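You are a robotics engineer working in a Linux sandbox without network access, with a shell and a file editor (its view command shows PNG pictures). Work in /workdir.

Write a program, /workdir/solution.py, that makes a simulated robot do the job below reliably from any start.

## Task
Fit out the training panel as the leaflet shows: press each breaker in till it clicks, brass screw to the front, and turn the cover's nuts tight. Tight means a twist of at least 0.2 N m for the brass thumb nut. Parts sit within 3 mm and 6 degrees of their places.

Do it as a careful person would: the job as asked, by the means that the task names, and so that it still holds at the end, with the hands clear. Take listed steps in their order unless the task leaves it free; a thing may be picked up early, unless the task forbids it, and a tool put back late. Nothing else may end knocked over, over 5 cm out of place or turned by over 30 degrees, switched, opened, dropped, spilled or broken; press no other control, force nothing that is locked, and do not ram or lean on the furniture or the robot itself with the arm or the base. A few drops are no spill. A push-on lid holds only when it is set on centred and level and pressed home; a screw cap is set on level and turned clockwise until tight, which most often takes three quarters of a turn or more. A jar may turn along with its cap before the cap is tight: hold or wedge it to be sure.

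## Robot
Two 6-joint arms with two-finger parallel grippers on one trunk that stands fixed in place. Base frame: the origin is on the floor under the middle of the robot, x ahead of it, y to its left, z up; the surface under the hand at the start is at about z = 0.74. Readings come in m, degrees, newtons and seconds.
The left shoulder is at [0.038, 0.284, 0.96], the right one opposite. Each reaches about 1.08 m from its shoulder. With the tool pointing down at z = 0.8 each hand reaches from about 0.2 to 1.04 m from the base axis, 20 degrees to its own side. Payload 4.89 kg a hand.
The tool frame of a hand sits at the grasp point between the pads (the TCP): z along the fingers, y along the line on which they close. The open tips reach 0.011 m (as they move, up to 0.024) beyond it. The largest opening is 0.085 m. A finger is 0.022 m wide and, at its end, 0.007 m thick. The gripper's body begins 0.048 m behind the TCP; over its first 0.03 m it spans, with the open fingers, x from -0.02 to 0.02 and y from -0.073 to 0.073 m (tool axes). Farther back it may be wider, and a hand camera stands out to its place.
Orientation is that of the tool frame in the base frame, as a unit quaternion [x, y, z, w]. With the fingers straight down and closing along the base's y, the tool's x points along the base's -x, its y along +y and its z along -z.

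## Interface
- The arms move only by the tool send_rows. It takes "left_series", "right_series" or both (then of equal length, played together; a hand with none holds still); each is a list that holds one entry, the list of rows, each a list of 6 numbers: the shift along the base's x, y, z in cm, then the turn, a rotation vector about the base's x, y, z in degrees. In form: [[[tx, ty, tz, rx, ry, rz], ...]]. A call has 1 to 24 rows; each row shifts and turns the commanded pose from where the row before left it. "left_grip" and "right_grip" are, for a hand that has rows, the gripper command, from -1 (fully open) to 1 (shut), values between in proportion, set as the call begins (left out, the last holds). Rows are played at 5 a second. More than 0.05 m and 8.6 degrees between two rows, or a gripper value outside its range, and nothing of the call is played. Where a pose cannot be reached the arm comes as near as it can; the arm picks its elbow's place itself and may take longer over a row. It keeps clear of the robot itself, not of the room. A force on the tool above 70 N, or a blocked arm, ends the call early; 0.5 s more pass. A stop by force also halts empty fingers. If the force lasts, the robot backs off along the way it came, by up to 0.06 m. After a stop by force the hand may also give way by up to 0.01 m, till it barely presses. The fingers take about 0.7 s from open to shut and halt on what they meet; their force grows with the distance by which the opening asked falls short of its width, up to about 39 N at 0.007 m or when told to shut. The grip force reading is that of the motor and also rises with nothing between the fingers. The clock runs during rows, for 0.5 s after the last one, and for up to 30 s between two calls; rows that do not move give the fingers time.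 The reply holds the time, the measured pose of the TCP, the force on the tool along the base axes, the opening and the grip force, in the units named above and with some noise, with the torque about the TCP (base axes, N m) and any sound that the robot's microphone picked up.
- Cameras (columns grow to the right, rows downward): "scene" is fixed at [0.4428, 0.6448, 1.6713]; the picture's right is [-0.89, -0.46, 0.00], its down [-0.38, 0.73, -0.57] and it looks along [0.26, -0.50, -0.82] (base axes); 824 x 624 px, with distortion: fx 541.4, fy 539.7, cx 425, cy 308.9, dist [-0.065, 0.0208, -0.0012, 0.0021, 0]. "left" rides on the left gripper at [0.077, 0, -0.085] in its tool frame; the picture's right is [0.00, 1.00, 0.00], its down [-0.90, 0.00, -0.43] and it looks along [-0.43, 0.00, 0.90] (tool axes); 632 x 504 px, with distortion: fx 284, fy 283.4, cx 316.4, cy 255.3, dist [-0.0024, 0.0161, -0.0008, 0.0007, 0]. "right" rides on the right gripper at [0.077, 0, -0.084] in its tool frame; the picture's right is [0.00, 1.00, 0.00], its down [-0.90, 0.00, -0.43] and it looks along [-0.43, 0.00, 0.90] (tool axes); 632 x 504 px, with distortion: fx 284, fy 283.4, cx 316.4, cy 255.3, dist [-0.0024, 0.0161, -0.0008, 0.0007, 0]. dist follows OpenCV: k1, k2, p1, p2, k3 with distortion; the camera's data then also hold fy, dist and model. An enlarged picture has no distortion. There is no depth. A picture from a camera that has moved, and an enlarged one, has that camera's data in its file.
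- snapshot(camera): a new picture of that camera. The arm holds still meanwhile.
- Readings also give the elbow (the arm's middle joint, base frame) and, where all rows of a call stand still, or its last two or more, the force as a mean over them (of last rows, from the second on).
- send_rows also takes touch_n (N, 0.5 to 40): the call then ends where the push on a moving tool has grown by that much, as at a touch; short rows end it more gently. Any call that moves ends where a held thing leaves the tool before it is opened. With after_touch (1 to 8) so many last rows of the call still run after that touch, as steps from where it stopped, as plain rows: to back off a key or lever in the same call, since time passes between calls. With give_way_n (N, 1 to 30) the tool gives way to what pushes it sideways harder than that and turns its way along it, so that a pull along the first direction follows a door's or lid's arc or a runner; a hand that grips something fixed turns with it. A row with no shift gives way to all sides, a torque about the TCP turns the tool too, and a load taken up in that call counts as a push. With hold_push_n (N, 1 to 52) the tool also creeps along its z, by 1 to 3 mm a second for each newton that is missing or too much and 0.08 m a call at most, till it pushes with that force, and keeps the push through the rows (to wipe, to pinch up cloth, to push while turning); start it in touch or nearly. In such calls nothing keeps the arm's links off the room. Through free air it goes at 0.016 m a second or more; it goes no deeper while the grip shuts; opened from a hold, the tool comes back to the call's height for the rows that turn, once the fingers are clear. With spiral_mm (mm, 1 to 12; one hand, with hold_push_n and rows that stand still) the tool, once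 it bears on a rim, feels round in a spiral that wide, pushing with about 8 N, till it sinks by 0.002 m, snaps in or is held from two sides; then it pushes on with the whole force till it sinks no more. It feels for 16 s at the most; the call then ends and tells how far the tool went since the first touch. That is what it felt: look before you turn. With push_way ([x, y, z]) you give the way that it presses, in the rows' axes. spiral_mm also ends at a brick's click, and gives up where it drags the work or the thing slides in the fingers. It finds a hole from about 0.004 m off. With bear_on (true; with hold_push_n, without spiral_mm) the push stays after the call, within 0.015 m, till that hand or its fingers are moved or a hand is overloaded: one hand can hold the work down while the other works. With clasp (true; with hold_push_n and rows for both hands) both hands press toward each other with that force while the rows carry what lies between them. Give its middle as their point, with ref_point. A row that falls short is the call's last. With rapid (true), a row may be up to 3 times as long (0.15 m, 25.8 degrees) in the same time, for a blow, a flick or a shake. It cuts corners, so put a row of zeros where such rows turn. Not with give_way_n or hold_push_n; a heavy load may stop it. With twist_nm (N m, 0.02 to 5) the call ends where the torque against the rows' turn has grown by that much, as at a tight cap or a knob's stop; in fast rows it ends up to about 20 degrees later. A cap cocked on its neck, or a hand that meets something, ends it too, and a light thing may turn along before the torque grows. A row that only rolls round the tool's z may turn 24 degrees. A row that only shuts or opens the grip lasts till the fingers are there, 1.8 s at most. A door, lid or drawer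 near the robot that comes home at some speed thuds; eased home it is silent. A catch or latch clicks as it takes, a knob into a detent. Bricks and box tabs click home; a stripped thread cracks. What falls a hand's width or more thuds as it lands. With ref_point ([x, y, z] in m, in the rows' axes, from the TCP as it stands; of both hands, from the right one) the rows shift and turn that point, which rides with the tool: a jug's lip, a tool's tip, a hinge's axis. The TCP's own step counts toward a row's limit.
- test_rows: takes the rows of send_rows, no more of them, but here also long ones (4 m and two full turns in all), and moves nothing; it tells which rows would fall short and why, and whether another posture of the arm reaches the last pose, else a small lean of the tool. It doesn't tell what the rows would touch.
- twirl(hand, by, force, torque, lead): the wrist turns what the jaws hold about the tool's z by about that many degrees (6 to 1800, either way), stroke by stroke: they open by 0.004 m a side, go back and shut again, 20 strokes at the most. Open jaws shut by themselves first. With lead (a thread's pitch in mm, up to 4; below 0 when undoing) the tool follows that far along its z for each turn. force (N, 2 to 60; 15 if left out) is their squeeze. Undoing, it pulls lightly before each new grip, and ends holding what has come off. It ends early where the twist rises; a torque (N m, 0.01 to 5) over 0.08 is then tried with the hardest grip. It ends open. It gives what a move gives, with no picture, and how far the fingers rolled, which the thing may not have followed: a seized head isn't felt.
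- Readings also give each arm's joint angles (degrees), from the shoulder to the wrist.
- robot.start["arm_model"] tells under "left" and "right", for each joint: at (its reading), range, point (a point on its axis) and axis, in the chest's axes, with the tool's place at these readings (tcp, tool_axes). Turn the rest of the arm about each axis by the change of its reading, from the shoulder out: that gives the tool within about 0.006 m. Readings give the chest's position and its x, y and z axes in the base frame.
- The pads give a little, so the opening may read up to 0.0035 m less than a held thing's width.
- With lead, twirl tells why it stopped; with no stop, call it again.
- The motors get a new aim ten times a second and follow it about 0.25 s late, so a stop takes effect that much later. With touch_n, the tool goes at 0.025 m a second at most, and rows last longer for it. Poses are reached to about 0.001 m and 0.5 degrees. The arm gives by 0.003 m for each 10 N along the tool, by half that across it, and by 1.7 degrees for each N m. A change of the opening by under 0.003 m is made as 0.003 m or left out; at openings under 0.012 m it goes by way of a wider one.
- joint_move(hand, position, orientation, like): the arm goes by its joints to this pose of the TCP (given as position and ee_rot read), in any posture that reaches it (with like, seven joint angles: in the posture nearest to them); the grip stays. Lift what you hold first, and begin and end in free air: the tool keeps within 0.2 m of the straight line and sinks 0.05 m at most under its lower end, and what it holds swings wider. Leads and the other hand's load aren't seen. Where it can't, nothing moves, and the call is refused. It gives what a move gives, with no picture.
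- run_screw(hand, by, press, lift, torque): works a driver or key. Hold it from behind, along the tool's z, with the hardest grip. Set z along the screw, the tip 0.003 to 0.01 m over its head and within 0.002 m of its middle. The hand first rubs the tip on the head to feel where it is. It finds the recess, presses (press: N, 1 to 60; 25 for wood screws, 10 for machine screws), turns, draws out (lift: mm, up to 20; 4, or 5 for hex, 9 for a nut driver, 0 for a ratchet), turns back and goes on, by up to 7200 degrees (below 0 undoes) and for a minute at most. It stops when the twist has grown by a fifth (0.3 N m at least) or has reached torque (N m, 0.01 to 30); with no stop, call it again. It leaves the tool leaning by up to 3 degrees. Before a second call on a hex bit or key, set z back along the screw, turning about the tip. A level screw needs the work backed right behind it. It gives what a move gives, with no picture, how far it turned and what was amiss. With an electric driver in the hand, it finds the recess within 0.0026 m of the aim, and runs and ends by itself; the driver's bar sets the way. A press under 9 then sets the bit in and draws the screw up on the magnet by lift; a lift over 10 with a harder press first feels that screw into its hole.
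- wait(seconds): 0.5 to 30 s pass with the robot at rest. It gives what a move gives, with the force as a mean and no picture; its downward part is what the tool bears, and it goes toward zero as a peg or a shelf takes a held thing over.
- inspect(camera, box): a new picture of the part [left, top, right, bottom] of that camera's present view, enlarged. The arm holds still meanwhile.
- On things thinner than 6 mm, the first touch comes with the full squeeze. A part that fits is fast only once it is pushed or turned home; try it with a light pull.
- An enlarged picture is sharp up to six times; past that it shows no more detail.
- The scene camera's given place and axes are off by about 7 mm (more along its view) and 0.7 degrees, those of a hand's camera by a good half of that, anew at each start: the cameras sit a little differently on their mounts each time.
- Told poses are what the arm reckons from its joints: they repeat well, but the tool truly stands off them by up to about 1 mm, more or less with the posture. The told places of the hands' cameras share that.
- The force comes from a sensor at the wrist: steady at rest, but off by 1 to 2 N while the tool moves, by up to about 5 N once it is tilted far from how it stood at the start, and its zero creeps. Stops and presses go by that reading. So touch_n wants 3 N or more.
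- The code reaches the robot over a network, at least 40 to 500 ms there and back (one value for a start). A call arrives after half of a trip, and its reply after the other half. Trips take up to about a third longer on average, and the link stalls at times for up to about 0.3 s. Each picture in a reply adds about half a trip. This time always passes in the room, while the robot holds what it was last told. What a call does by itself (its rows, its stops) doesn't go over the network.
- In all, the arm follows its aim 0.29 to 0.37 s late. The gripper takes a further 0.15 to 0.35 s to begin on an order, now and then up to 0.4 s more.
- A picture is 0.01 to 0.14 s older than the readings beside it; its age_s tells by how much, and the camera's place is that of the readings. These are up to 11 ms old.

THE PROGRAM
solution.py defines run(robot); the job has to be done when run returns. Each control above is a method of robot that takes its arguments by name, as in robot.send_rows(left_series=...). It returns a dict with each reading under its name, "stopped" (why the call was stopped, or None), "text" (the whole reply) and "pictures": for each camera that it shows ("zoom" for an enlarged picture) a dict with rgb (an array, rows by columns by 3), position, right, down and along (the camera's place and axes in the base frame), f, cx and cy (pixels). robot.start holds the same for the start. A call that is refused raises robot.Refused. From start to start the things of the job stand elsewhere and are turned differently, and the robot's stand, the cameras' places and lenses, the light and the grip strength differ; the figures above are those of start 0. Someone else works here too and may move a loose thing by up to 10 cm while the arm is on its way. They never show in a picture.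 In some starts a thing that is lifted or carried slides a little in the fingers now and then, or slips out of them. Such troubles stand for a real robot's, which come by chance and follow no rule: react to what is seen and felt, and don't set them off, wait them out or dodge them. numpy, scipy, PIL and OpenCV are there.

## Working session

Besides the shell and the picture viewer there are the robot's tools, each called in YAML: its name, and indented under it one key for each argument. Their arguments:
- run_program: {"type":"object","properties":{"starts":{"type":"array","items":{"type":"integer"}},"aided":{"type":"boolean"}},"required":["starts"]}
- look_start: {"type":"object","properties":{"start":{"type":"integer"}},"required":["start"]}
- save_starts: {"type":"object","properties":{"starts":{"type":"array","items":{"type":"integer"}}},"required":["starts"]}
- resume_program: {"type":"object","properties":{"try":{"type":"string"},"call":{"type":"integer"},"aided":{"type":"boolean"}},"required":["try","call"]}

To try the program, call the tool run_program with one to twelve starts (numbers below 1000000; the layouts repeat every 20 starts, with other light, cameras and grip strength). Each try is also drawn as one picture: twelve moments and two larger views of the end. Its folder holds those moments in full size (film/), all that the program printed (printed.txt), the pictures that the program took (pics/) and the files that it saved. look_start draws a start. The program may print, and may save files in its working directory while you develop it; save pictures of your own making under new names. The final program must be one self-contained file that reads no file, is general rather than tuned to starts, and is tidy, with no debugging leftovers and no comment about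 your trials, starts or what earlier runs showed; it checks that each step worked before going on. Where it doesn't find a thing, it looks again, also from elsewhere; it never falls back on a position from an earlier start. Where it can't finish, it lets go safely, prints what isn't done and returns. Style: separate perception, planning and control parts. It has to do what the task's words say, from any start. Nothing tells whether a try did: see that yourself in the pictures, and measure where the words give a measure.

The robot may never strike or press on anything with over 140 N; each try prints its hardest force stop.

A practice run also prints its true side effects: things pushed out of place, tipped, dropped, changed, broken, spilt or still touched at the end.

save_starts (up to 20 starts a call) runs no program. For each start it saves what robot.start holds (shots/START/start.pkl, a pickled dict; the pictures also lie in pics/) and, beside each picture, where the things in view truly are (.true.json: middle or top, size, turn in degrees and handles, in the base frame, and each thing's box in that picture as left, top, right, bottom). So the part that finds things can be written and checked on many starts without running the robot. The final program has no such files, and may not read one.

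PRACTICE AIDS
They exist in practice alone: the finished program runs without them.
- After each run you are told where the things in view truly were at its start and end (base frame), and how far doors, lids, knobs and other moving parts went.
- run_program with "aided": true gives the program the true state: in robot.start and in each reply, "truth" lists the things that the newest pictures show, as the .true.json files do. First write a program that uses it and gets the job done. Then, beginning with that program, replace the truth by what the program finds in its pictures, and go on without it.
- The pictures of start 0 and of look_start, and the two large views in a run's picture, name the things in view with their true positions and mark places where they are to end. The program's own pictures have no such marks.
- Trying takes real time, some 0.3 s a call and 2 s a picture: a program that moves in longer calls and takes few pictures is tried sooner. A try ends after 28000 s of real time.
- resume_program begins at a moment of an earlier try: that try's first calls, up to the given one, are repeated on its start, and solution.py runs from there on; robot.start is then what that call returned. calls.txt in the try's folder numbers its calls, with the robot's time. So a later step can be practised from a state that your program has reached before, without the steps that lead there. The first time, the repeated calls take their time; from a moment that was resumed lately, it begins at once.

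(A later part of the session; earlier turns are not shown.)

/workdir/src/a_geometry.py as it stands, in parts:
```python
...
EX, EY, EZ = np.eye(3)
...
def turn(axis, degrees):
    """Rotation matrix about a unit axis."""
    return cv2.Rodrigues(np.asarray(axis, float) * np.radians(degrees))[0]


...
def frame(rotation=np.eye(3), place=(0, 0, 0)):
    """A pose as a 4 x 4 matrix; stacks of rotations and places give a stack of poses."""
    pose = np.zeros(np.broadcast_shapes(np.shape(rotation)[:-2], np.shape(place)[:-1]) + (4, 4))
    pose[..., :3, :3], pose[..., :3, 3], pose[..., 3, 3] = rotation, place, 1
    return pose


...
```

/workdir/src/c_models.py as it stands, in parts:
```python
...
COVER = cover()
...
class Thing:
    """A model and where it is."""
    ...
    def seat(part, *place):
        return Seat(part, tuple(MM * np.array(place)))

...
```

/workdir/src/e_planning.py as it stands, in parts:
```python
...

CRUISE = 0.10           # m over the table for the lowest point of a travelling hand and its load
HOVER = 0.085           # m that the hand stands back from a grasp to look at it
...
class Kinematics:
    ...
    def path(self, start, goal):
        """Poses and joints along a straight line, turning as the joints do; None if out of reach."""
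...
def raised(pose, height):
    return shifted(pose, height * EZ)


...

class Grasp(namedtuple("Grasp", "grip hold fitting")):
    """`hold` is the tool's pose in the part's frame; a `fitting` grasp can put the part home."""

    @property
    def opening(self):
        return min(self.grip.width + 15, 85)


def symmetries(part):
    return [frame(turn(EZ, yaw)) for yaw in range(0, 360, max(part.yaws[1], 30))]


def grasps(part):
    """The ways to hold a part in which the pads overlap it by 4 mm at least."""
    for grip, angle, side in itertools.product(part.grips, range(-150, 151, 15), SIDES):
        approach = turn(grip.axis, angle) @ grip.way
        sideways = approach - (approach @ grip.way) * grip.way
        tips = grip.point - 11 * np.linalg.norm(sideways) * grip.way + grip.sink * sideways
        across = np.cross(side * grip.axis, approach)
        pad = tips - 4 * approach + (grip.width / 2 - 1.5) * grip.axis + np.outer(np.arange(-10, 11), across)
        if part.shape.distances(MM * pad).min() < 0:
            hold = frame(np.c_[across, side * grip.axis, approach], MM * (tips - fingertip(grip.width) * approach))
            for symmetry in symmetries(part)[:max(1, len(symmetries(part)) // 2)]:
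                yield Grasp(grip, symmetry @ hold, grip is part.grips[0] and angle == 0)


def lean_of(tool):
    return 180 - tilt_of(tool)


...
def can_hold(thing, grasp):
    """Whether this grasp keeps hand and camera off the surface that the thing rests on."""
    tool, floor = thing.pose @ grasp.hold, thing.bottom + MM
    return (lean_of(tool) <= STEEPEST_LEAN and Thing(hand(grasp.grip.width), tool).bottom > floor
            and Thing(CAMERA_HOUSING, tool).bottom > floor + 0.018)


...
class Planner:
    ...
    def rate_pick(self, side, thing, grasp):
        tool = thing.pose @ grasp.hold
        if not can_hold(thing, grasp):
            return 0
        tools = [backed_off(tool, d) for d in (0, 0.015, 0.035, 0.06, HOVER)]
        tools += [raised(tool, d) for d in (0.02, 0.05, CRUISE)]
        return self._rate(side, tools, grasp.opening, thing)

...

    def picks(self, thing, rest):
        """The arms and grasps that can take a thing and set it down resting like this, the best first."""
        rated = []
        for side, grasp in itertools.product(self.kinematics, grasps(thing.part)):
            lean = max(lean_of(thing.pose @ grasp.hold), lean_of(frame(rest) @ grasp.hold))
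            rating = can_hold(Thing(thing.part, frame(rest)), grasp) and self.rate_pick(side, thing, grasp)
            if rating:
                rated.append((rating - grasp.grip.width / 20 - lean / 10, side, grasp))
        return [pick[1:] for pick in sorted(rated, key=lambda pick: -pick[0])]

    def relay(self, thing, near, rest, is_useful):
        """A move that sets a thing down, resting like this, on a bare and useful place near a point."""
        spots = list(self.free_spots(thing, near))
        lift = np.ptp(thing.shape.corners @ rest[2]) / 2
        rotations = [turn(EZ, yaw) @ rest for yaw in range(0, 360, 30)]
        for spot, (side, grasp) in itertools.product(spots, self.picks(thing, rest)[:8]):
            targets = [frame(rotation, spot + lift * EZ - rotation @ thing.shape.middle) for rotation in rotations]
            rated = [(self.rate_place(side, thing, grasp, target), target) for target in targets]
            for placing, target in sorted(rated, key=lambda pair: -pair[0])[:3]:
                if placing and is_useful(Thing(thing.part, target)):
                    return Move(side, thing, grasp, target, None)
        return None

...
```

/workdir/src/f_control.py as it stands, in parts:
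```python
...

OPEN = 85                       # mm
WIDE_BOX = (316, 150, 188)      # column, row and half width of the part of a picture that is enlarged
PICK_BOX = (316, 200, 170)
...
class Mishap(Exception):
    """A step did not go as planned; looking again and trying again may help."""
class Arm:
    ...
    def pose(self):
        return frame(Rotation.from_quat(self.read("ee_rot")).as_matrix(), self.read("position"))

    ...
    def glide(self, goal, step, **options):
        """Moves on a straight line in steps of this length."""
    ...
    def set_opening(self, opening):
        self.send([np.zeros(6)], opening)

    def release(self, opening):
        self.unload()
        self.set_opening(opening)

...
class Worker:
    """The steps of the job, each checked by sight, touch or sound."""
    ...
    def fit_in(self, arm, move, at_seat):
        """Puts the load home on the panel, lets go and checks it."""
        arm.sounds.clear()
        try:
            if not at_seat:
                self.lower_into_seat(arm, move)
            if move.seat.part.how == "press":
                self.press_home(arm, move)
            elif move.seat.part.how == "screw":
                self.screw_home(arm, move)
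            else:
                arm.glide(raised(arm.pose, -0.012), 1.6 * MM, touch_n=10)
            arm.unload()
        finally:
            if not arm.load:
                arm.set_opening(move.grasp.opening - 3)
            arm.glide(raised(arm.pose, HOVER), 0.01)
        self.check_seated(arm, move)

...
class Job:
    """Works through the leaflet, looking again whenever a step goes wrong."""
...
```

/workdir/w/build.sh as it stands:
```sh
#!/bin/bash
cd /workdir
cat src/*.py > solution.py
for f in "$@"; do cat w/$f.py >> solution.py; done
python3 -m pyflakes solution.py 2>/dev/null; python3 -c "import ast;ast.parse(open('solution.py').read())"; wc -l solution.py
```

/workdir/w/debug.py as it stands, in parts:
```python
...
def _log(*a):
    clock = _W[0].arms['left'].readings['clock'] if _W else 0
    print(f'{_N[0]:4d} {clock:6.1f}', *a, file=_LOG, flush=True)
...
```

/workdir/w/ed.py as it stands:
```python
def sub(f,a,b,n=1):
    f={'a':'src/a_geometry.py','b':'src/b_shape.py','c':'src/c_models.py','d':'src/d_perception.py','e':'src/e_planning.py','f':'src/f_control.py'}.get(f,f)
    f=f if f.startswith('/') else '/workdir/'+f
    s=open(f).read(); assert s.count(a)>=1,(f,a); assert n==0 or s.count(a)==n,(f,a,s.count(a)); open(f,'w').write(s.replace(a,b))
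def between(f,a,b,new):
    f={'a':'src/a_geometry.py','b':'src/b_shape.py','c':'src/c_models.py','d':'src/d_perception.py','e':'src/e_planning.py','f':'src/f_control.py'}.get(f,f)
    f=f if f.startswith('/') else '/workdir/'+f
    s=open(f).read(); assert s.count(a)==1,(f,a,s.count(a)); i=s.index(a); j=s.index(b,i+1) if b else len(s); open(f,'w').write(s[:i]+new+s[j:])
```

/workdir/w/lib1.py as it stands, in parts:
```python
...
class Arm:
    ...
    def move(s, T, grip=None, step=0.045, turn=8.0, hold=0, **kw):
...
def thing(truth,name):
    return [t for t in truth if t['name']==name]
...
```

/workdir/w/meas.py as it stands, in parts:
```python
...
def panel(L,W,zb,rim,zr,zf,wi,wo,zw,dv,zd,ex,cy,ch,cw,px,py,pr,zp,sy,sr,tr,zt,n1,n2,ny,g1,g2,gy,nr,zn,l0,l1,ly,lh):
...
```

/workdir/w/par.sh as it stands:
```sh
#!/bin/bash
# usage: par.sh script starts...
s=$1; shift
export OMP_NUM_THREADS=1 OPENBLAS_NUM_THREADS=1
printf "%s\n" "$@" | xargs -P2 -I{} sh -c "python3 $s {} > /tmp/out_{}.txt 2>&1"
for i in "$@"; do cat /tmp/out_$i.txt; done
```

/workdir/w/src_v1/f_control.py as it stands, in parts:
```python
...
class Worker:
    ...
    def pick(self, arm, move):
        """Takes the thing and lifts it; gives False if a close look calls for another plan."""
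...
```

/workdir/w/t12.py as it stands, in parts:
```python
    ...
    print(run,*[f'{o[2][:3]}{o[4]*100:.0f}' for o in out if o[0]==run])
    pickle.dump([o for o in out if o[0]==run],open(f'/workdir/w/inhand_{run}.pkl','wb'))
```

```bash
cd /workdir/w && cat > /tmp/e.py <<'E'
import sys; sys.path.insert(0,'/workdir/w')
from ed import *
between('e','class Grasp(','def symmetries','''# `hold` is the tool's pose in the part's frame, `opening` that of the fingers on their way to it.
# A `fitting` grasp can put the part home.
Grasp = namedtuple("Grasp", "grip hold opening fitting")


''')
sub('e','def grasps(part):','def grasps(part, play=15):')
sub('e','''yield Grasp(grip, symmetry @ hold, grip is part.grips[0] and angle == 0)''','''yield Grasp(grip, symmetry @ hold, min(grip.width + play, OPEN), grip is part.grips[0] and angle == 0)''')
sub('f','OPEN = 85                       # mm\n','')
sub('e','CRUISE = 0.10 ','OPEN = 85               # mm between the pads\nCRUISE = 0.10 ')
between('e','    def picks(self','    def relay(self','''    def picks(self, thing, rest, play=15):
        """The arms and grasps that can take a thing and set it down resting like this, the best first."""
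        rated = []
        for grasp, side in itertools.product(grasps(thing.part, play), self.kinematics):
            rating = can_hold(Thing(thing.part, frame(rest)), grasp) and self.rate_pick(side, thing, grasp)
            if rating:
                lean = max(lean_of(thing.pose @ grasp.hold), lean_of(frame(rest) @ grasp.hold))
                rated.append((rating - grasp.grip.width / 20 - lean / 10, side, grasp))
        return [pick[1:] for pick in sorted(rated, key=lambda pick: -pick[0])]

''')
sub('e','''        for spot, (side, grasp) in itertools.product(spots, self.picks(thing, rest)[:8]):''','''        picks = self.picks(thing, rest) or self.picks(thing, rest, play=7)
        for spot, (side, grasp) in itertools.product(spots, picks[:8]):''')
sub('f','arm.set_opening(move.grasp.opening - 3)','arm.set_opening(move.grasp.grip.width + 12)')
E
python3 /tmp/e.py; TOPPLE=1 ./par.sh t5.py 14 0 | sed -E 's/[lr]:(red|blu|yel|mai|cov)\[[0-9]*,[0-9]*\] //g; s/\[[0-9]*,[0-9]*\]//g' | cut -c1-400
cat > drops.py <<'E'


# ---------------- development: deliberate drops ----------------
Job.MOST_MISHAPS = 24
_steps = job_steps
def job_steps(order):
    s = _steps(order); s[2] = s[2][:1]; s[3] = s[3][:1]; return s
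_rng = [None]; _dropped = {}
_take = Worker.take
def _dtake(s, arm, move):
    ok = _take(s, arm, move)
    _rng[0] = _rng[0] or np.random.default_rng(int(abs(s.scene.panel.pose[0, 3]) * 1e7))
    r = _rng[0]; key = move.seat and move.seat.place
    if ok and move.seat and key not in _dropped:
        _dropped[key] = 1
        cover = move.thing.part is COVER
        arm.glide(raised(arm.pose, 0.075 if move.thing.part.how == 'press' else r.uniform(0.045, 0.06)), 0.015)
        a = r.uniform(-1, 1, 2) * (3 if cover else 25); p = arm.pose
        arm.glide(p @ frame(turn(EX, a[0]) @ turn(EY, a[1] / 3)), 0.01)
        _log('DROP', move.thing.part.name, a)
        arm.release(move.grasp.opening)
        raise Mishap('dropped on purpose')
    return ok
Worker.take = _dtake
E
./build.sh debug drops
```

```text
14 13s l:gro(g66 l30>60 t0 0.58,0.14) l:gro l:neu(g25.5 l15>15 t90 0.58,0.25) l:neu(g82 l30>60 t0 0.58,0.20) l:neu r:mai(g53.0 l0>0 t0 0.58,0.00) r:yel(g42 l0>0 t90 0.57,-0.22) r:yel(g42 l45>45 t0 0.60,-0.12) l:thu(g26 l30>60 t90 0.90,0.09) r:thu(g26 l60>30 t0 0.62,0.04) l:thu l:thu(g26 l30>60 t90 0.90,0.09) r:thu(g26 l60>30 t0 0.62,0.04) r:thu
0 21s l:neu(g82 l0>0 t90 0.67,0.24) l:neu(g82 l30>60 t0 0.64,0.24) l:neu l:gro(g25.5 l0>0 t90 0.67,0.25) r:gro(g66 l30>60 t0 0.56,0.20) l:gro r:blu(g42 l0>0 t0 0.60,-0.06) r:red(g25.0 l0>0 t0 0.60,-0.06) r:red(g42 l45>45 t0 0.60,-0.04) r:yel(g42 l30>60 t0 0.60,-0.06) r:blu(g25.0 l0>0 t0 0.60,-0.06) l:thu(g26 l30>60 t90 0.67,0.25) r:thu(g26 l30>60 t0 0.66,0.24) l:thu l:thu(g26 l30>60 t90 0.67,0.25)
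1808 solution.py
```

run_program:
  starts: [20,23,24,25,29,34]

```text
start 20: the program ran to its end; ended at 397 s after 158 calls; force stops 0; side effects: none; picture: runs/012_start20/film.png
truly, at the start (base frame, m): training panel middle [0.78, 0.126, 0.776], turned 38.0 degrees; neutral bar middle [0.75, 0.382, 0.762], turned 0.0 degrees; ground bar middle [0.75, 0.338, 0.762], turned 0.0 degrees; panel cover middle [0.825, 0.494, 0.774], turned 0.0 degrees; main breaker middle [0.848, -0.149, 0.783], turned -89.0 degrees; twenty amp breaker middle [0.729, -0.188, 0.783], turned -89.0 degrees; fifteen amp breaker middle [0.851, -0.283, 0.783], turned -89.0 degrees; ground fault breaker middle [0.834, -0.355, 0.761], turned -134.0 degrees; fifteen amp breaker middle [0.85, -0.227, 0.783], turned -89.0 degrees; twenty amp breaker middle [0.731, -0.292, 0.783], turned -89.0 degrees; twenty amp breaker middle [0.749, -0.135, 0.761], turned -81.0 degrees; ground fault breaker middle [0.73, -0.24, 0.783], turned -89.0 degrees; fifteen amp breaker middle [0.733, -0.344, 0.783], turned -89.0 degrees; brass thumb nut middle [0.864, 0.345, 0.759], turned 11.0 degrees; brass thumb nut middle [0.93, 0.36, 0.759], turned -90.0 degrees; breaker board middle [0.792, -0.238, 0.744], turned -89.0 degrees
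truly, at the end (base frame, m): training panel middle [0.78, 0.126, 0.776], turned 38.0 degrees; neutral bar middle [0.677, 0.124, 0.761], turned 39.0 degrees; ground bar middle [0.882, 0.128, 0.761], turned 39.0 degrees; panel cover middle [0.825, 0.494, 0.774], turned 0.0 degrees; main breaker middle [0.84, -0.142, 0.783], turned -98.0 degrees; twenty amp breaker middle [0.729, -0.188, 0.783], turned -89.0 degrees; fifteen amp breaker middle [0.851, -0.283, 0.783], turned -89.0 degrees; ground fault breaker middle [0.834, -0.355, 0.761], turned -135.0 degrees; fifteen amp breaker middle [0.85, -0.227, 0.783], turned -89.0 degrees; twenty amp breaker middle [0.731, -0.292, 0.783], turned -89.0 degrees; twenty amp breaker middle [0.749, -0.135, 0.761], turned -82.0 degrees; ground fault breaker middle [0.73, -0.24, 0.783], turned -89.0 degrees; fifteen amp breaker middle [0.733, -0.344, 0.783], turned -89.0 degrees; brass thumb nut middle [0.864, 0.345, 0.759], turned 11.0 degrees; brass thumb nut middle [0.93, 0.36, 0.759], turned -90.0 degrees; breaker board middle [0.792, -0.238, 0.744], turned -89.0 degrees
Looking again: dropped on purpose.
Looking again: dropped on purpose.
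Looking again: dropped on purpose.
Looking again: the right arm has no clear way.
Looking again: the right arm has no clear way.
Looking again: the right arm has no clear way.
Looking again: the right arm has no clear way.
Looking again: the right arm has no clear way.
Looking again: the right arm has no clear way.
Looking again: the right arm has no clear way.
Looking again: the right arm has no clear way.
Looking again: the right arm has no clear way.
Looking again: the right arm has no clear way.
Looking again: the right arm has no clear way.
Looking again: the right arm has no clear way.
Looking again: the right arm has no clear way.
Looking again: the right arm has no clear way.
Looking again: the right arm has no clear way.
Looking again: the right arm has no clear way.
Looking again: the right arm has no clear way.
Looking again: the right arm has no clear way.
Looking again: the right arm has no clear way.
Looking again: the right arm has no clear way.
Looking again: the right arm has no clear way.
Not done: main breaker, red breaker, blue breaker, cover, thumb nut, thumb nut

start 23: the program ran to its end; ended at 4390 s after 994 calls; force stops 0; side effects: none; picture: runs/012_start23/film.png
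truly, at the start (base frame, m): training panel middle [0.625, 0.07, 0.776], turned -90.0 degrees; neutral bar middle [0.598, 0.329, 0.762], turned 2.0 degrees; ground bar middle [0.56, 0.265, 0.762], turned 7.0 degrees; panel cover middle [0.668, 0.444, 0.774], turned 2.0 degrees; main breaker middle [0.691, -0.199, 0.775], turned 152.0 degrees; twenty amp breaker middle [0.57, -0.262, 0.783], turned -79.0 degrees; fifteen amp breaker middle [0.706, -0.336, 0.783], turned -79.0 degrees; ground fault breaker middle [0.707, -0.397, 0.761], turned 152.0 degrees; fifteen amp breaker middle [0.696, -0.281, 0.783], turned -79.0 degrees; twenty amp breaker middle [0.589, -0.364, 0.783], turned -79.0 degrees; twenty amp breaker middle [0.56, -0.211, 0.783], turned -79.0 degrees; ground fault breaker middle [0.58, -0.313, 0.783], turned -79.0 degrees; fifteen amp breaker middle [0.599, -0.416, 0.783], turned -79.0 degrees; brass thumb nut middle [0.708, 0.311, 0.759], turned -88.0 degrees; brass thumb nut middle [0.767, 0.309, 0.759], turned -28.0 degrees; breaker board middle [0.64, -0.302, 0.744], turned -79.0 degrees
truly, at the end (base frame, m): training panel middle [0.625, 0.07, 0.776], turned -90.0 degrees; neutral bar middle [0.687, 0.152, 0.761], turned -90.0 degrees; ground bar middle [0.563, -0.012, 0.761], turned -90.0 degrees; panel cover middle [0.626, 0.07, 0.812], turned -90.0 degrees; main breaker middle [0.625, 0.196, 0.784], turned -90.0 degrees; twenty amp breaker middle [0.625, 0.154, 0.784], turned -90.0 degrees; fifteen amp breaker middle [0.706, -0.336, 0.783], turned -79.0 degrees; ground fault breaker middle [0.707, -0.397, 0.761], turned -180.0 degrees; fifteen amp breaker middle [0.625, 0.042, 0.784], turned -90.0 degrees; twenty amp breaker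 middle [0.589, -0.364, 0.783], turned -79.0 degrees; twenty amp breaker middle [0.544, -0.166, 0.757], turned 101.0 degrees; ground fault breaker middle [0.58, -0.313, 0.783], turned -79.0 degrees; fifteen amp breaker middle [0.599, -0.416, 0.783], turned -79.0 degrees; brass thumb nut middle [0.687, 0.07, 0.809], turned -108.0 degrees; brass thumb nut middle [0.563, 0.07, 0.809], turned -99.0 degrees; cover board middle [0.67, 0.396, 0.749], turned -88.0 degrees
Looking again: dropped on purpose.
Looking again: no way is seen to bring the ground bar.
Looking again: dropped on purpose.
Looking again: dropped on purpose.
Looking again: dropped on purpose.
Looking again: dropped on purpose.
Looking again: dropped on purpose.
Looking again: dropped on purpose.
Looking again: dropped on purpose.
Looking again: the nut does not come tight.
Looking again: no way is seen to bring the thumb nut.
Looking again: the nut does not come tight.
Looking again: no way is seen to bring the thumb nut.
Looking again: the nut does not come tight.
Looking again: the nut does not come tight.
Looking again: no way is seen to bring the thumb nut.
Looking again: no way is seen to bring the thumb nut.
Looking again: no way is seen to bring the thumb nut.
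Looking again: the nut does not come tight.
Looking again: no way is seen to bring the thumb nut.
Looking again: no way is seen to bring the thumb nut.
Looking again: no way is seen to bring the thumb nut.
Looking again: no way is seen to bring the thumb nut.
Looking again: no way is seen to bring the thumb nut.
Not done: thumb nut

start 24: the program ran to its end; ended at 1943 s after 685 calls; force stops 0; side effects: none; picture: runs/012_start24/film.png
truly, at the start (base frame, m): training panel middle [0.67, -0.008, 0.776], turned -8.0 degrees; neutral bar middle [0.534, 0.234, 0.753], turned -64.0 degrees; ground bar middle [0.651, 0.202, 0.758], turned 161.0 degrees; panel cover middle [0.725, 0.394, 0.774], turned 0.0 degrees; main breaker middle [0.752, -0.25, 0.783], turned -93.0 degrees; twenty amp breaker middle [0.63, -0.279, 0.783], turned -93.0 degrees; fifteen amp breaker middle [0.744, -0.384, 0.783], turned -93.0 degrees; ground fault breaker middle [0.741, -0.439, 0.783], turned -93.0 degrees; fifteen amp breaker middle [0.747, -0.328, 0.783], turned -93.0 degrees; twenty amp breaker middle [0.624, -0.382, 0.783], turned -93.0 degrees; twenty amp breaker middle [0.633, -0.227, 0.783], turned -93.0 degrees; ground fault breaker middle [0.627, -0.331, 0.783], turned -93.0 degrees; fifteen amp breaker middle [0.621, -0.434, 0.783], turned -93.0 degrees; brass thumb nut middle [0.76, 0.26, 0.759], turned -90.0 degrees; brass thumb nut middle [0.83, 0.26, 0.759], turned -90.0 degrees; breaker board middle [0.689, -0.334, 0.744], turned -93.0 degrees
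truly, at the end (base frame, m): training panel middle [0.67, -0.008, 0.776], turned -8.0 degrees; neutral bar middle [0.546, 0.247, 0.751], turned -62.0 degrees; ground bar middle [0.742, -0.081, 0.761], turned 172.0 degrees; panel cover middle [0.725, 0.394, 0.774], turned 0.0 degrees; main breaker middle [0.752, -0.25, 0.783], turned -93.0 degrees; twenty amp breaker middle [0.63, -0.279, 0.783], turned -93.0 degrees; fifteen amp breaker middle [0.744, -0.384, 0.783], turned -93.0 degrees; ground fault breaker middle [0.741, -0.439, 0.783], turned -93.0 degrees; fifteen amp breaker middle [0.747, -0.328, 0.783], turned -93.0 degrees; twenty amp breaker middle [0.624, -0.382, 0.783], turned -93.0 degrees; twenty amp breaker middle [0.633, -0.227, 0.783], turned -93.0 degrees; ground fault breaker middle [0.627, -0.331, 0.783], turned -93.0 degrees; fifteen amp breaker middle [0.621, -0.434, 0.783], turned -93.0 degrees; brass thumb nut middle [0.76, 0.26, 0.759], turned -90.0 degrees; brass thumb nut middle [0.83, 0.26, 0.759], turned -90.0 degrees
Looking again: dropped on purpose.
Looking again: dropped on purpose.
Looking again: the neutral bar is not where it was.
Looking again: the neutral bar is not where it was.
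Looking again: the right arm did not get where it should.
Looking again: no way is seen to bring the neutral bar.
Looking again: the neutral bar is not where it was.
Looking again: the neutral bar is not where it was.
Looking again: the neutral bar is not where it was.
Looking again: no way is seen to bring the neutral bar.
Looking again: no way is seen to bring the neutral bar.
Looking again: the neutral bar is not where it was.
Looking again: no way is seen to bring the neutral bar.
Looking again: the neutral bar is not where it was.
Looking again: the neutral bar is not where it was.
Looking again: the neutral bar is not where it was.
Looking again: no way is seen to bring the neutral bar.
Looking again: the neutral bar is not where it was.
Looking again: no way is seen to bring the neutral bar.
Looking again: no way is seen to bring the neutral bar.
Looking again: no way is seen to bring the neutral bar.
Looking again: no way is seen to bring the neutral bar.
Looking again: no way is seen to bring the neutral bar.
Looking again: no way is seen to bring the neutral bar.
Not done: neutral bar, main breaker, red breaker, blue breaker, cover, thumb nut, thumb nut

start 25: the program ran to its end; ended at 2106 s after 701 calls; force stops 0; side effects: none; picture: runs/012_start25/film.png
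truly, at the start (base frame, m): training panel middle [0.563, -0.03, 0.776], turned 161.0 degrees; neutral bar middle [0.545, 0.278, 0.762], turned 1.0 degrees; ground bar middle [0.423, 0.204, 0.753], turned -7.0 degrees; panel cover middle [0.618, 0.391, 0.774], turned 1.0 degrees; main breaker middle [0.661, -0.233, 0.783], turned -91.0 degrees; twenty amp breaker middle [0.541, -0.268, 0.783], turned -91.0 degrees; fifteen amp breaker middle [0.659, -0.367, 0.783], turned -91.0 degrees; ground fault breaker middle [0.659, -0.423, 0.783], turned -91.0 degrees; fifteen amp breaker middle [0.66, -0.311, 0.783], turned -91.0 degrees; twenty amp breaker middle [0.539, -0.372, 0.783], turned -91.0 degrees; twenty amp breaker middle [0.541, -0.216, 0.783], turned -91.0 degrees; ground fault breaker middle [0.54, -0.32, 0.783], turned -91.0 degrees; fifteen amp breaker middle [0.518, -0.438, 0.761], turned -105.0 degrees; brass thumb nut middle [0.655, 0.258, 0.759], turned -89.0 degrees; brass thumb nut middle [0.725, 0.258, 0.759], turned -89.0 degrees; breaker board middle [0.602, -0.32, 0.744], turned -91.0 degrees
truly, at the end (base frame, m): training panel middle [0.563, -0.03, 0.776], turned 161.0 degrees; neutral bar middle [0.621, -0.115, 0.761], turned -19.0 degrees; ground bar middle [0.506, 0.056, 0.761], turned -19.0 degrees; panel cover middle [0.564, -0.029, 0.812], turned -19.0 degrees; main breaker middle [0.682, -0.07, 0.784], turned 161.0 degrees; twenty amp breaker middle [0.643, -0.057, 0.784], turned 161.0 degrees; fifteen amp breaker middle [0.659, -0.367, 0.783], turned -91.0 degrees; ground fault breaker middle [0.659, -0.423, 0.783], turned -91.0 degrees; fifteen amp breaker middle [0.537, -0.021, 0.784], turned 162.0 degrees; twenty amp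 breaker middle [0.539, -0.372, 0.783], turned -91.0 degrees; twenty amp breaker middle [0.539, -0.167, 0.757], turned 89.0 degrees; ground fault breaker middle [0.54, -0.32, 0.783], turned -91.0 degrees; fifteen amp breaker middle [0.518, -0.438, 0.761], turned -106.0 degrees; brass thumb nut middle [0.583, 0.029, 0.809], turned 55.0 degrees; brass thumb nut middle [0.543, -0.088, 0.809], turned -142.0 degrees; folded blue t-shirt middle [0.403, 0.806, 0.769], turned -89.0 degrees
Looking again: the panel is not to be seen.
Looking again: the pictures of the panel do not agree.
Looking again: dropped on purpose.
Looking again: dropped on purpose.
Looking again: no way is seen to bring the ground bar.
Looking again: dropped on purpose.
Looking again: dropped on purpose.
Looking again: dropped on purpose.
Looking again: dropped on purpose.
Looking again: dropped on purpose.
Looking again: dropped on purpose.
The panel is fitted out.

start 29: the program ran to its end; ended at 1447 s after 442 calls; force stops 0; side effects: none; picture: runs/012_start29/film.png
truly, at the start (base frame, m): training panel middle [0.668, 0.083, 0.776], turned -93.0 degrees; neutral bar middle [0.65, 0.332, 0.762], turned 0.0 degrees; ground bar middle [0.65, 0.288, 0.762], turned 0.0 degrees; panel cover middle [0.725, 0.444, 0.774], turned 0.0 degrees; main breaker middle [0.756, -0.189, 0.783], turned -92.0 degrees; twenty amp breaker middle [0.635, -0.221, 0.783], turned -92.0 degrees; fifteen amp breaker middle [0.752, -0.323, 0.783], turned -92.0 degrees; ground fault breaker middle [0.75, -0.379, 0.783], turned -92.0 degrees; fifteen amp breaker middle [0.754, -0.267, 0.783], turned -92.0 degrees; twenty amp breaker middle [0.632, -0.325, 0.783], turned -92.0 degrees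; twenty amp breaker middle [0.62, -0.149, 0.761], turned 95.0 degrees; ground fault breaker middle [0.633, -0.273, 0.783], turned -92.0 degrees; fifteen amp breaker middle [0.63, -0.377, 0.783], turned -92.0 degrees; brass thumb nut middle [0.76, 0.31, 0.759], turned -90.0 degrees; brass thumb nut middle [0.83, 0.31, 0.759], turned -90.0 degrees; breaker board middle [0.695, -0.275, 0.744], turned -92.0 degrees
truly, at the end (base frame, m): training panel middle [0.668, 0.083, 0.776], turned -93.0 degrees; neutral bar middle [0.733, 0.162, 0.761], turned -93.0 degrees; ground bar middle [0.602, 0.003, 0.761], turned -92.0 degrees; panel cover middle [0.668, 0.082, 0.812], turned -93.0 degrees; main breaker middle [0.673, 0.209, 0.784], turned -93.0 degrees; twenty amp breaker middle [0.671, 0.167, 0.784], turned -92.0 degrees; fifteen amp breaker middle [0.666, 0.055, 0.784], turned -92.0 degrees; ground fault breaker middle [0.75, -0.379, 0.783], turned -92.0 degrees; fifteen amp breaker middle [0.741, -0.254, 0.783], turned -85.0 degrees; twenty amp breaker middle [0.632, -0.325, 0.783], turned -92.0 degrees; twenty amp breaker middle [0.62, -0.149, 0.761], turned 104.0 degrees; ground fault breaker middle [0.633, -0.273, 0.783], turned -92.0 degrees; fifteen amp breaker middle [0.63, -0.377, 0.783], turned -92.0 degrees; brass thumb nut middle [0.606, 0.085, 0.809], turned -144.0 degrees; brass thumb nut middle [0.729, 0.08, 0.809], turned -114.0 degrees
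Looking again: dropped on purpose.
Looking again: dropped on purpose.
Looking again: dropped on purpose.
Looking again: dropped on purpose.
Looking again: dropped on purpose.
Looking again: dropped on purpose.
Looking again: dropped on purpose.
Looking again: dropped on purpose.
The panel is fitted out.

start 34: the program ran to its end; ended at 1767 s after 530 calls; force stops 0; side effects: none; picture: runs/012_start34/film.png
truly, at the start (base frame, m): training panel middle [0.748, 0.067, 0.776], turned -88.0 degrees; neutral bar middle [0.752, 0.335, 0.762], turned -179.0 degrees; ground bar middle [0.748, 0.281, 0.762], turned 4.0 degrees; panel cover middle [0.812, 0.442, 0.774], turned 4.0 degrees; main breaker middle [0.866, -0.183, 0.783], turned -93.0 degrees; twenty amp breaker middle [0.744, -0.214, 0.783], turned -93.0 degrees; fifteen amp breaker middle [0.86, -0.317, 0.783], turned -93.0 degrees; ground fault breaker middle [0.872, -0.378, 0.761], turned 20.0 degrees; fifteen amp breaker middle [0.862, -0.261, 0.783], turned -93.0 degrees; twenty amp breaker middle [0.74, -0.318, 0.783], turned -93.0 degrees; twenty amp breaker middle [0.746, -0.162, 0.783], turned -93.0 degrees; ground fault breaker middle [0.742, -0.266, 0.783], turned -93.0 degrees; fifteen amp breaker middle [0.737, -0.37, 0.783], turned -93.0 degrees; brass thumb nut middle [0.856, 0.311, 0.759], turned -86.0 degrees; brass thumb nut middle [0.936, 0.306, 0.759], turned 42.0 degrees; cover board middle [0.815, 0.394, 0.749], turned -86.0 degrees
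truly, at the end (base frame, m): training panel middle [0.748, 0.067, 0.776], turned -88.0 degrees; neutral bar middle [0.807, 0.151, 0.761], turned 92.0 degrees; ground bar middle [0.689, -0.017, 0.761], turned -88.0 degrees; panel cover middle [0.748, 0.068, 0.812], turned -88.0 degrees; main breaker middle [0.745, 0.193, 0.784], turned -89.0 degrees; twenty amp breaker middle [0.744, -0.214, 0.783], turned -93.0 degrees; fifteen amp breaker middle [0.749, 0.039, 0.784], turned -88.0 degrees; ground fault breaker middle [0.872, -0.378, 0.761], turned 4.0 degrees; fifteen amp breaker middle [0.866, -0.211, 0.761], turned 96.0 degrees; twenty amp breaker middle [0.74, -0.318, 0.783], turned -93.0 degrees; twenty amp breaker middle [0.746, 0.151, 0.784], turned -88.0 degrees; ground fault breaker middle [0.742, -0.266, 0.783], turned -93.0 degrees; fifteen amp breaker middle [0.737, -0.37, 0.783], turned -93.0 degrees; brass thumb nut middle [0.81, 0.069, 0.809], turned -126.0 degrees; brass thumb nut middle [0.686, 0.065, 0.809], turned -15.0 degrees
Looking again: dropped on purpose.
Looking again: dropped on purpose.
Looking again: the fingers did not close on the main breaker.
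Looking again: dropped on purpose.
Looking again: dropped on purpose.
Looking again: dropped on purpose.
Looking again: dropped on purpose.
Looking again: dropped on purpose.
Looking again: dropped on purpose.
Looking again: the thumb nut slipped from the grip.
The panel is fitted out.
```

```bash
cd /workdir
grep -n -B14 -m1 "no clear way" runs/012_start20/log.txt | cut -c1-220; echo; grep -E "MOVE|MISHAP|twirl|FILLED|DROP" runs/012_start23/log.txt | sed -n '/thumb/,$p' | head -40 | cut -c1-330
```

```text
208- 150  380.5   view 51
209- 150  380.5   locate main breaker merit 0.80 share 1.00 moved [1.  0.4 0.9] [ 0.  -0.3 -0. ]
210- 150  380.5   locate red breaker merit 0.81 share 0.85 moved [-0.3  1.2  2.1] [ 0.7  0.7 -0.8]
211- 150  380.5   locate blue breaker merit 0.91 share 0.64 moved [1.1 0.9 0.2] [-1.3  0.4  0.1]
212- 151  382.7     r send_ 3 {} at [-113.7 -258.8  147.6] F [-0.3 -0.3  0. ] w 57.1   
213- 152  385.9     r send_ 12 {'touch_n': 7} at [-112.8 -258.3   96.6] F [-0.2 -0.5  0.3] w 57.1   
214- 153  387.1     r send_ 2 {} at [-114.  -258.    96.9] F [ 0.  -1.2 -0.3] w 57.1   
215- 154  388.9     r send_ 5 {'touch_n': 7} at [-112.5 -258.3   77.1] F [ 0.  -0.7 -0.3] w 57.1   
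216- 155  391.2     r send_ 1 {'right_grip': 1.0} at [-112.6 -258.4   77.3] F [-0.2 -1.5 -0.4] w 42.0   
217- 156  393.2     r send_ 6 {} at [-112.7 -258.1  152.2] F [ 0.2 -0.8 -3.3] w 42.0   
218- 157  395.2     r send_ 7 {} at [-113.  -257.7  151.7] F [ 0.5 -0.8 -2.3] w 42.0   
219- 157  395.2 DROP main breaker [21.2 16.6]
220- 158  396.6     r send_ 1 {'right_grip': -0.34} at [-113.2 -257.5  151.4] F [ 0.  -0.5  0.2] w 57.6   
221- 158  396.6 MISHAP ('dropped on purpose',)
222: 158  396.6 MISHAP ('the right arm has no clear way',)

 382 1035.1 MOVE ('left', 'thumb nut', array([766.7, 310.2, 760.5]), 'tilt', 0, 'grip', 26, 'lean', 0, 'seat', array([ 0. , 62. , 58.2]))
 391 1055.7 DROP thumb nut [ 21.1 -24.6]
 392 1057.4 MISHAP ('dropped on purpose',)
 414 1096.5 MOVE ('left', 'thumb nut', array([707.8, 309.2, 758.7]), 'tilt', 0, 'grip', 26, 'lean', 0, 'seat', array([ 0. , 62. , 58.2]))
 429 1220.8     l twirl 0 {'hand': 'left', 'by': 1800, 'lead': 1.0, 'torque': 0.3} at [-0.9 62.  90.2] F [-0.7  0.3 -0.3] w 38.8   ['fingers rolled: 1070.0', 'strokes: 7']
 430 1283.5     l twirl 0 {'hand': 'left', 'by': 1800, 'lead': 1.0, 'torque': 0.3} at [-0.6 62.9 87.9] F [-0.5  0.7 -0.8] w 36.0   ['fingers rolled: 900.0', 'strokes: 6']
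 431 1319.2     l twirl 0 {'hand': 'left', 'by': 1800, 'lead': 1.0, 'torque': 0.3} at [-0.6 62.2 87. ] F [-0.7  0.5 -0.6] w 36.0  the twist at the wrist rose to the torque asked for ['fingers rolled: 203.0', 'strokes: 4']
 434 1323.8 FILLED thumb nut
 434 1323.8 MOVE ('left', 'thumb nut', array([812.4, 316.4, 757.9]), 'tilt', 180, 'grip', 26, 'lean', 30, 'relay', array([760. , 210.5, 752.8]))
 449 1358.9 MOVE ('right', 'thumb nut', array([759.6, 200.3, 751.6]), 'tilt', 90, 'grip', 26, 'lean', 30, 'relay', array([500., 140., 740.]))
 465 1399.2 MOVE ('left', 'thumb nut', array([500.4, 139.8, 747.6]), 'tilt', 0, 'grip', 26, 'lean', 0, 'seat', array([  0. , -62. ,  58.2]))
 475 1423.0 DROP thumb nut [-10.2   8.4]
 476 1424.5 MISHAP ('dropped on purpose',)
 502 1470.4 MOVE ('left', 'thumb nut', array([503.2, 205.6, 739.5]), 'tilt', 0, 'grip', 26, 'lean', 0, 'seat', array([  0. , -62. ,  58.2]))
 518 1597.7     l twirl 0 {'hand': 'left', 'by': 1800, 'lead': 1.0, 'torque': 0.3} at [ -1.2 -61.3  86.5] F [-0.6  0.  -0.8] w 38.8   ['fingers rolled: 1070.0', 'strokes: 7']
 519 1660.2     l twirl 0 {'hand': 'left', 'by': 1800, 'lead': 1.0, 'torque': 0.3} at [ -0.5 -60.7  86.6] F [-1.   0.4 -0.7] w 38.8   ['fingers rolled: 900.0', 'strokes: 6']
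 520 1723.6     l twirl 0 {'hand': 'left', 'by': 1800, 'lead': 1.0, 'torque': 0.3} at [ -0.9 -61.5  87. ] F [-1.2  0.  -0.9] w 38.8   ['fingers rolled: 900.0', 'strokes: 6']
 521 1786.2     l twirl 0 {'hand': 'left', 'by': 1800, 'lead': 1.0, 'torque': 0.3} at [ -1.6 -61.4  86.7] F [-0.8 -0.1 -1. ] w 39.2   ['fingers rolled: 900.0', 'strokes: 6']
 522 1848.3     l twirl 0 {'hand': 'left', 'by': 1800, 'lead': 1.0, 'torque': 0.3} at [ -0.7 -61.4  87.5] F [-0.7  0.3 -1. ] w 36.4   ['fingers rolled: 900.0', 'strokes: 6']
 523 1910.5     l twirl 0 {'hand': 'left', 'by': 1800, 'lead': 1.0, 'torque': 0.3} at [ -0.2 -61.9  87.5] F [-0.5  0.6 -0.5] w 36.4   ['fingers rolled: 900.0', 'strokes: 6']
 524 1973.0     l twirl 0 {'hand': 'left', 'by': 1800, 'lead': 1.0, 'torque': 0.3} at [ -0.1 -60.7  88.2] F [-0.9  0.2 -1.1] w 36.4   ['fingers rolled: 900.0', 'strokes: 6']
 524 1973.0 MISHAP ('the nut does not come tight',)
 550 2022.4 MOVE None
 552 2050.4 MOVE None
 552 2050.4 MISHAP ('no way is seen to bring the thumb nut',)
 576 2096.0 MOVE ('right', 'thumb nut', array([562.1,  68.3, 800.7]), 'tilt', 0, 'grip', 26, 'lean', 0, 'seat', array([  0. , -62. ,  58.2]))
 585 2209.0     r twirl 0 {'hand': 'right', 'by': 1800, 'lead': 1.0, 'torque': 0.3} at [ -1.  -60.1  89.1] F [ 0.6 -0.3 -0.6] w 38.8   ['fingers rolled: 1050.0', 'strokes: 7']
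 586 2272.1     r twirl 0 {'hand': 'right', 'by': 1800, 'lead': 1.0, 'torque': 0.3} at [ -0.9 -60.5  92.6] F [ 0.  -0.3 -0.8] w 38.8   ['fingers rolled: 900.0', 'strokes: 6']
 587 2334.0     r twirl 0 {'hand': 'right', 'by': 1800, 'lead': 1.0, 'torque': 0.3} at [ -2.2 -59.8  99.5] F [ 0.  -0.5 -0.9] w 27.2   ['fingers rolled: 900.0', 'strokes: 6']
 588 2389.2     r twirl 0 {'hand': 'right', 'by': 1800, 'lead': 1.0, 'torque': 0.3} at [ -1.1 -57.9 102.9] F [-0.5 -0.3 -0.4] w 0.0  the grip shut on nothing ['fingers rolled: 540.0', 'strokes: 4']
 589 2391.6     r twirl 0 {'hand': 'right', 'by': 1800, 'lead': 1.0, 'torque': 0.3} at [ -1.1 -57.9 102.9] F [-0.1 -0.4 -0.6] w 0.0  the jaws are shut, and hold nothing ['fingers rolled: 0.0', 'strokes: 0']
 590 2394.1     r twirl 0 {'hand': 'right', 'by': 1800, 'lead': 1.0, 'torque': 0.3} at [ -1.1 -57.9 102.9] F [-0.2 -0.4 -0.6] w 0.0  the jaws are shut, and hold nothing ['fingers rolled: 0.0', 'strokes: 0']
 591 2396.5     r twirl 0 {'hand': 'right', 'by': 1800, 'lead': 1.0, 'torque': 0.3} at [ -1.1 -57.9 102.9] F [-0.1 -0.3 -0.8] w 0.0  the jaws are shut, and hold nothing ['fingers rolled: 0.0', 'strokes: 0']
 591 2396.5 MISHAP ('the nut does not come tight',)
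 618 2445.4 MOVE ('right', 'thumb nut', array([562. ,  69.4, 800.3]), 'tilt', 0, 'grip', 26, 'lean', 0, 'seat', array([  0. , -62. ,  58.2]))
 621 2484.1 MOVE None
 624 2494.7 MOVE None
 624 2494.7 MISHAP ('no way is seen to bring the thumb nut',)
 650 2542.2 MOVE ('right', 'thumb nut', array([562. ,  69.3, 800.6]), 'tilt', 0, 'grip', 26, 'lean', 0, 'seat', array([  0. , -62. ,  58.2]))
 675 2686.8     r twirl 0 {'hand': 'right', 'by': 1800, 'lead': 1.0, 'torque': 0.3} at [  0.8 -63.5  90.8] F [ 0.2 -0.6 -1. ] w 36.0   ['fingers rolled: 1050.0', 'strokes: 7']
```

```bash
cd /workdir && grep -E "MOVE|MISHAP|FILLED|DROP|detect neutral|view" runs/012_start24/log.txt | grep -B1 -v view | grep -v '^--' | head -60 | cut -c1-200; echo; grep -E "detect|calib|MISHAP|locate" runs/012_start25/log.txt | head -12 | cut -c1-250
```

```text
  48   95.0   view 21
  48   95.0 detect neutral bar 3.1s [(0.74, [534.0, 232.0, 752.0], 115, 0)]
  48   95.0 MOVE ('left', 'neutral bar', array([533.8, 232. , 752.1]), 'tilt', 0, 'grip', 10, 'lean', 0, 'seat', array([-82.,  62.,   8.]))
  50  128.4   view 22
  56  139.5 DROP neutral bar [ 7.3 21.7]
  57  141.2 MISHAP ('dropped on purpose',)
  79  172.5   view 32
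  79  172.5 detect neutral bar 4.1s [(0.73, [546.0, 244.0, 753.0], 118, 78)]
  79  172.5 MOVE ('left', 'ground bar', array([650.9, 199.6, 758.7]), 'tilt', 13, 'grip', 10, 'lean', 13, 'seat', array([ 82., -62.,   8.]))
  81  206.3   view 33
  87  217.9 DROP ground bar [-16.2  -5.5]
  88  219.2 MISHAP ('dropped on purpose',)
 108  249.7   view 42
 108  249.7 detect neutral bar 4.7s [(0.5, [545.0, 244.0, 749.0], 120, 90)]
 108  249.7 MOVE ('left', 'neutral bar', array([544.8, 244. , 748.8]), 'tilt', 90, 'grip', 82, 'lean', 30, 'relay', array([440. , 160. , 740.2]))
 111  288.4   view 43
 111  288.4 detect neutral bar 1.9s [(0.47, [530.0, 253.0, 745.0], 118, 90)]
 111  288.4 MISHAP ('the neutral bar is not where it was',)
 131  323.0   view 52
 131  323.0 detect neutral bar 12.3s [(0.4, [538.0, 221.0, 746.0], 118, 90)]
 131  323.0 MOVE ('left', 'neutral bar', array([538.4, 221.2, 746.4]), 'tilt', 90, 'grip', 82, 'lean', 30, 'relay', array([440. , 160. , 740.2]))
 134  361.8   view 53
 134  361.8 detect neutral bar 1.6s [(0.37, [536.0, 264.0, 752.0], 126, 91)]
 134  361.8 MISHAP ('the neutral bar is not where it was',)
 156  397.3   view 63
 156  397.3 detect neutral bar 13.1s [(0.33, [930.0, -234.0, 755.0], -178, 78)]
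 156  397.3 MOVE ('right', 'ground bar', array([637.2, 180.3, 746.4]), 'tilt', 90, 'grip', 66, 'lean', 30, 'relay', array([760. , 140. , 740.2]))
 159  435.6   view 64
 159  435.6 MOVE ('left', 'ground bar', array([635.8, 182.7, 746.8]), 'tilt', 92, 'grip', 25.5, 'lean', 2, 'relay', array([760. , 152.5, 748.2]))
 170  460.2   view 66
 175  471.7 MOVE ('right', 'ground bar', array([761.1, 140. , 749.1]), 'tilt', 90, 'grip', 66, 'lean', 30, 'relay', array([440. , 160. , 740.2]))
 178  481.4   view 67
 178  481.4 MOVE ('left', 'ground bar', array([757.6, 141.6, 746.8]), 'tilt', 92, 'grip', 25.5, 'lean', 2, 'relay', array([760. , 152.5, 748.2]))
 189  505.9   view 69
 194  517.3 MOVE ('right', 'ground bar', array([760.1, 139.4, 750.3]), 'tilt', 90, 'grip', 66, 'lean', 30, 'relay', array([440. , 160. , 740.2]))
 197  527.0   view 70
 206  546.0 MISHAP ('the right arm did not get where it should',)
 236  600.4   view 82
 236  600.4 detect neutral bar 12.3s [(0.31, [543.0, 243.0, 751.0], 118, 90)]
 236  600.4 MOVE ('right', 'ground bar', array([377.6, 211.9, 746.5]), 'tilt', 90, 'grip', 66, 'lean', 30, 'relay', array([440. , 120. , 740.2]))
 247  655.6   view 84
 252  667.0 MOVE ('right', 'ground bar', array([440.5, 119.9, 750.8]), 'tilt', 0, 'grip', 10, 'lean', 0, 'seat', array([ 82., -62.,   8.]))
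 270  702.4   view 88
 270  702.4 FILLED ground bar
 270  702.4 MOVE None
 270  702.4 MOVE None
 270  702.4 MISHAP ('no way is seen to bring the neutral bar',)
 289  731.4   view 97
 289  731.4 detect neutral bar 2.9s [(0.52, [544.0, 243.0, 748.0], 118, 90)]
 289  731.4 MOVE ('left', 'neutral bar', array([544.2, 243.4, 747.7]), 'tilt', 90, 'grip', 82, 'lean', 30, 'relay', array([440. , 160. , 740.2]))
 292  770.1   view 98
 292  770.1 detect neutral bar 1.3s [(0.47, [533.0, 255.0, 747.0], 118, 90)]
 292  770.1 MISHAP ('the neutral bar is not where it was',)
 312  804.5   view 107
 312  804.5 detect neutral bar 9.7s [(0.41, [928.0, -234.0, 756.0], -1, 78)]
 312  804.5 MOVE None
 315  842.2   view 108
 315  842.2 detect neutral bar 1.4s [(0.11, [986.0, -286.0, 761.0], 138, 90)]
 315  842.2 MISHAP ('the neutral bar is not where it was',)
 336  873.5   view 118

  18   29.6 detect panel 18.9s [(0.35, [564.0, -33.0, 775.0], 161, 0)]
  18   29.6 MISHAP ('the panel is not to be seen',)
  36   79.0 detect panel 19.3s [(0.41, [669.0, -73.0, 785.0], 161, 0)]
  38  101.4 detect leaflet 9.8s [(0.45, [842.0, -36.0, 877.0], -90, 59)]
  63  162.1 calibrate [668.8 -64.9 740. ] 161.25 (np.float64(0.5357401107428879), 6) [array([-2.6,  0.2,  0.5, -0.1,  0.3, -0.2]), array([ 7.4,  1.6, 10.8,  1. ,  0.1, -0.1])]
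  63  162.1 MISHAP ('the pictures of the panel do not agree',)
  78  195.5   locate panel merit 0.26 share 0.86 moved [ 0.6  0.  -0.1] [ 0.  -0.  -0.1]
  78  195.5 detect panel 5.9s [(0.59, [562.0, -28.0, 775.0], 161, 0)]
 103  253.0 calibrate [563.5 -29.1 740. ] 161.42 (np.float64(0.8022583862444301), 12) [array([-3.5, -0.7,  0.4, -0.3,  0.6, -0.2]), array([ 5.8, -3.3,  9.1,  0.1,  0.4, -0.1])]
 106  268.7   locate leaflet merit 0.66 share 1.00 moved [ 2.1 -0.1 -0.2] [-0.1 -0.6  0.3]
 106  268.7 detect cover 2.0s [(0.87, [619.0, 393.0, 775.0], 1, 0)]
 106  268.7 detect red breaker 5.2s [(0.67, [541.0, -266.0, 783.0], -91, 0), (0.64, [541.0, -214.0, 783.0], -91, 0), (0.6, [540.0, -371.0, 782.0], -91, 0)]
```

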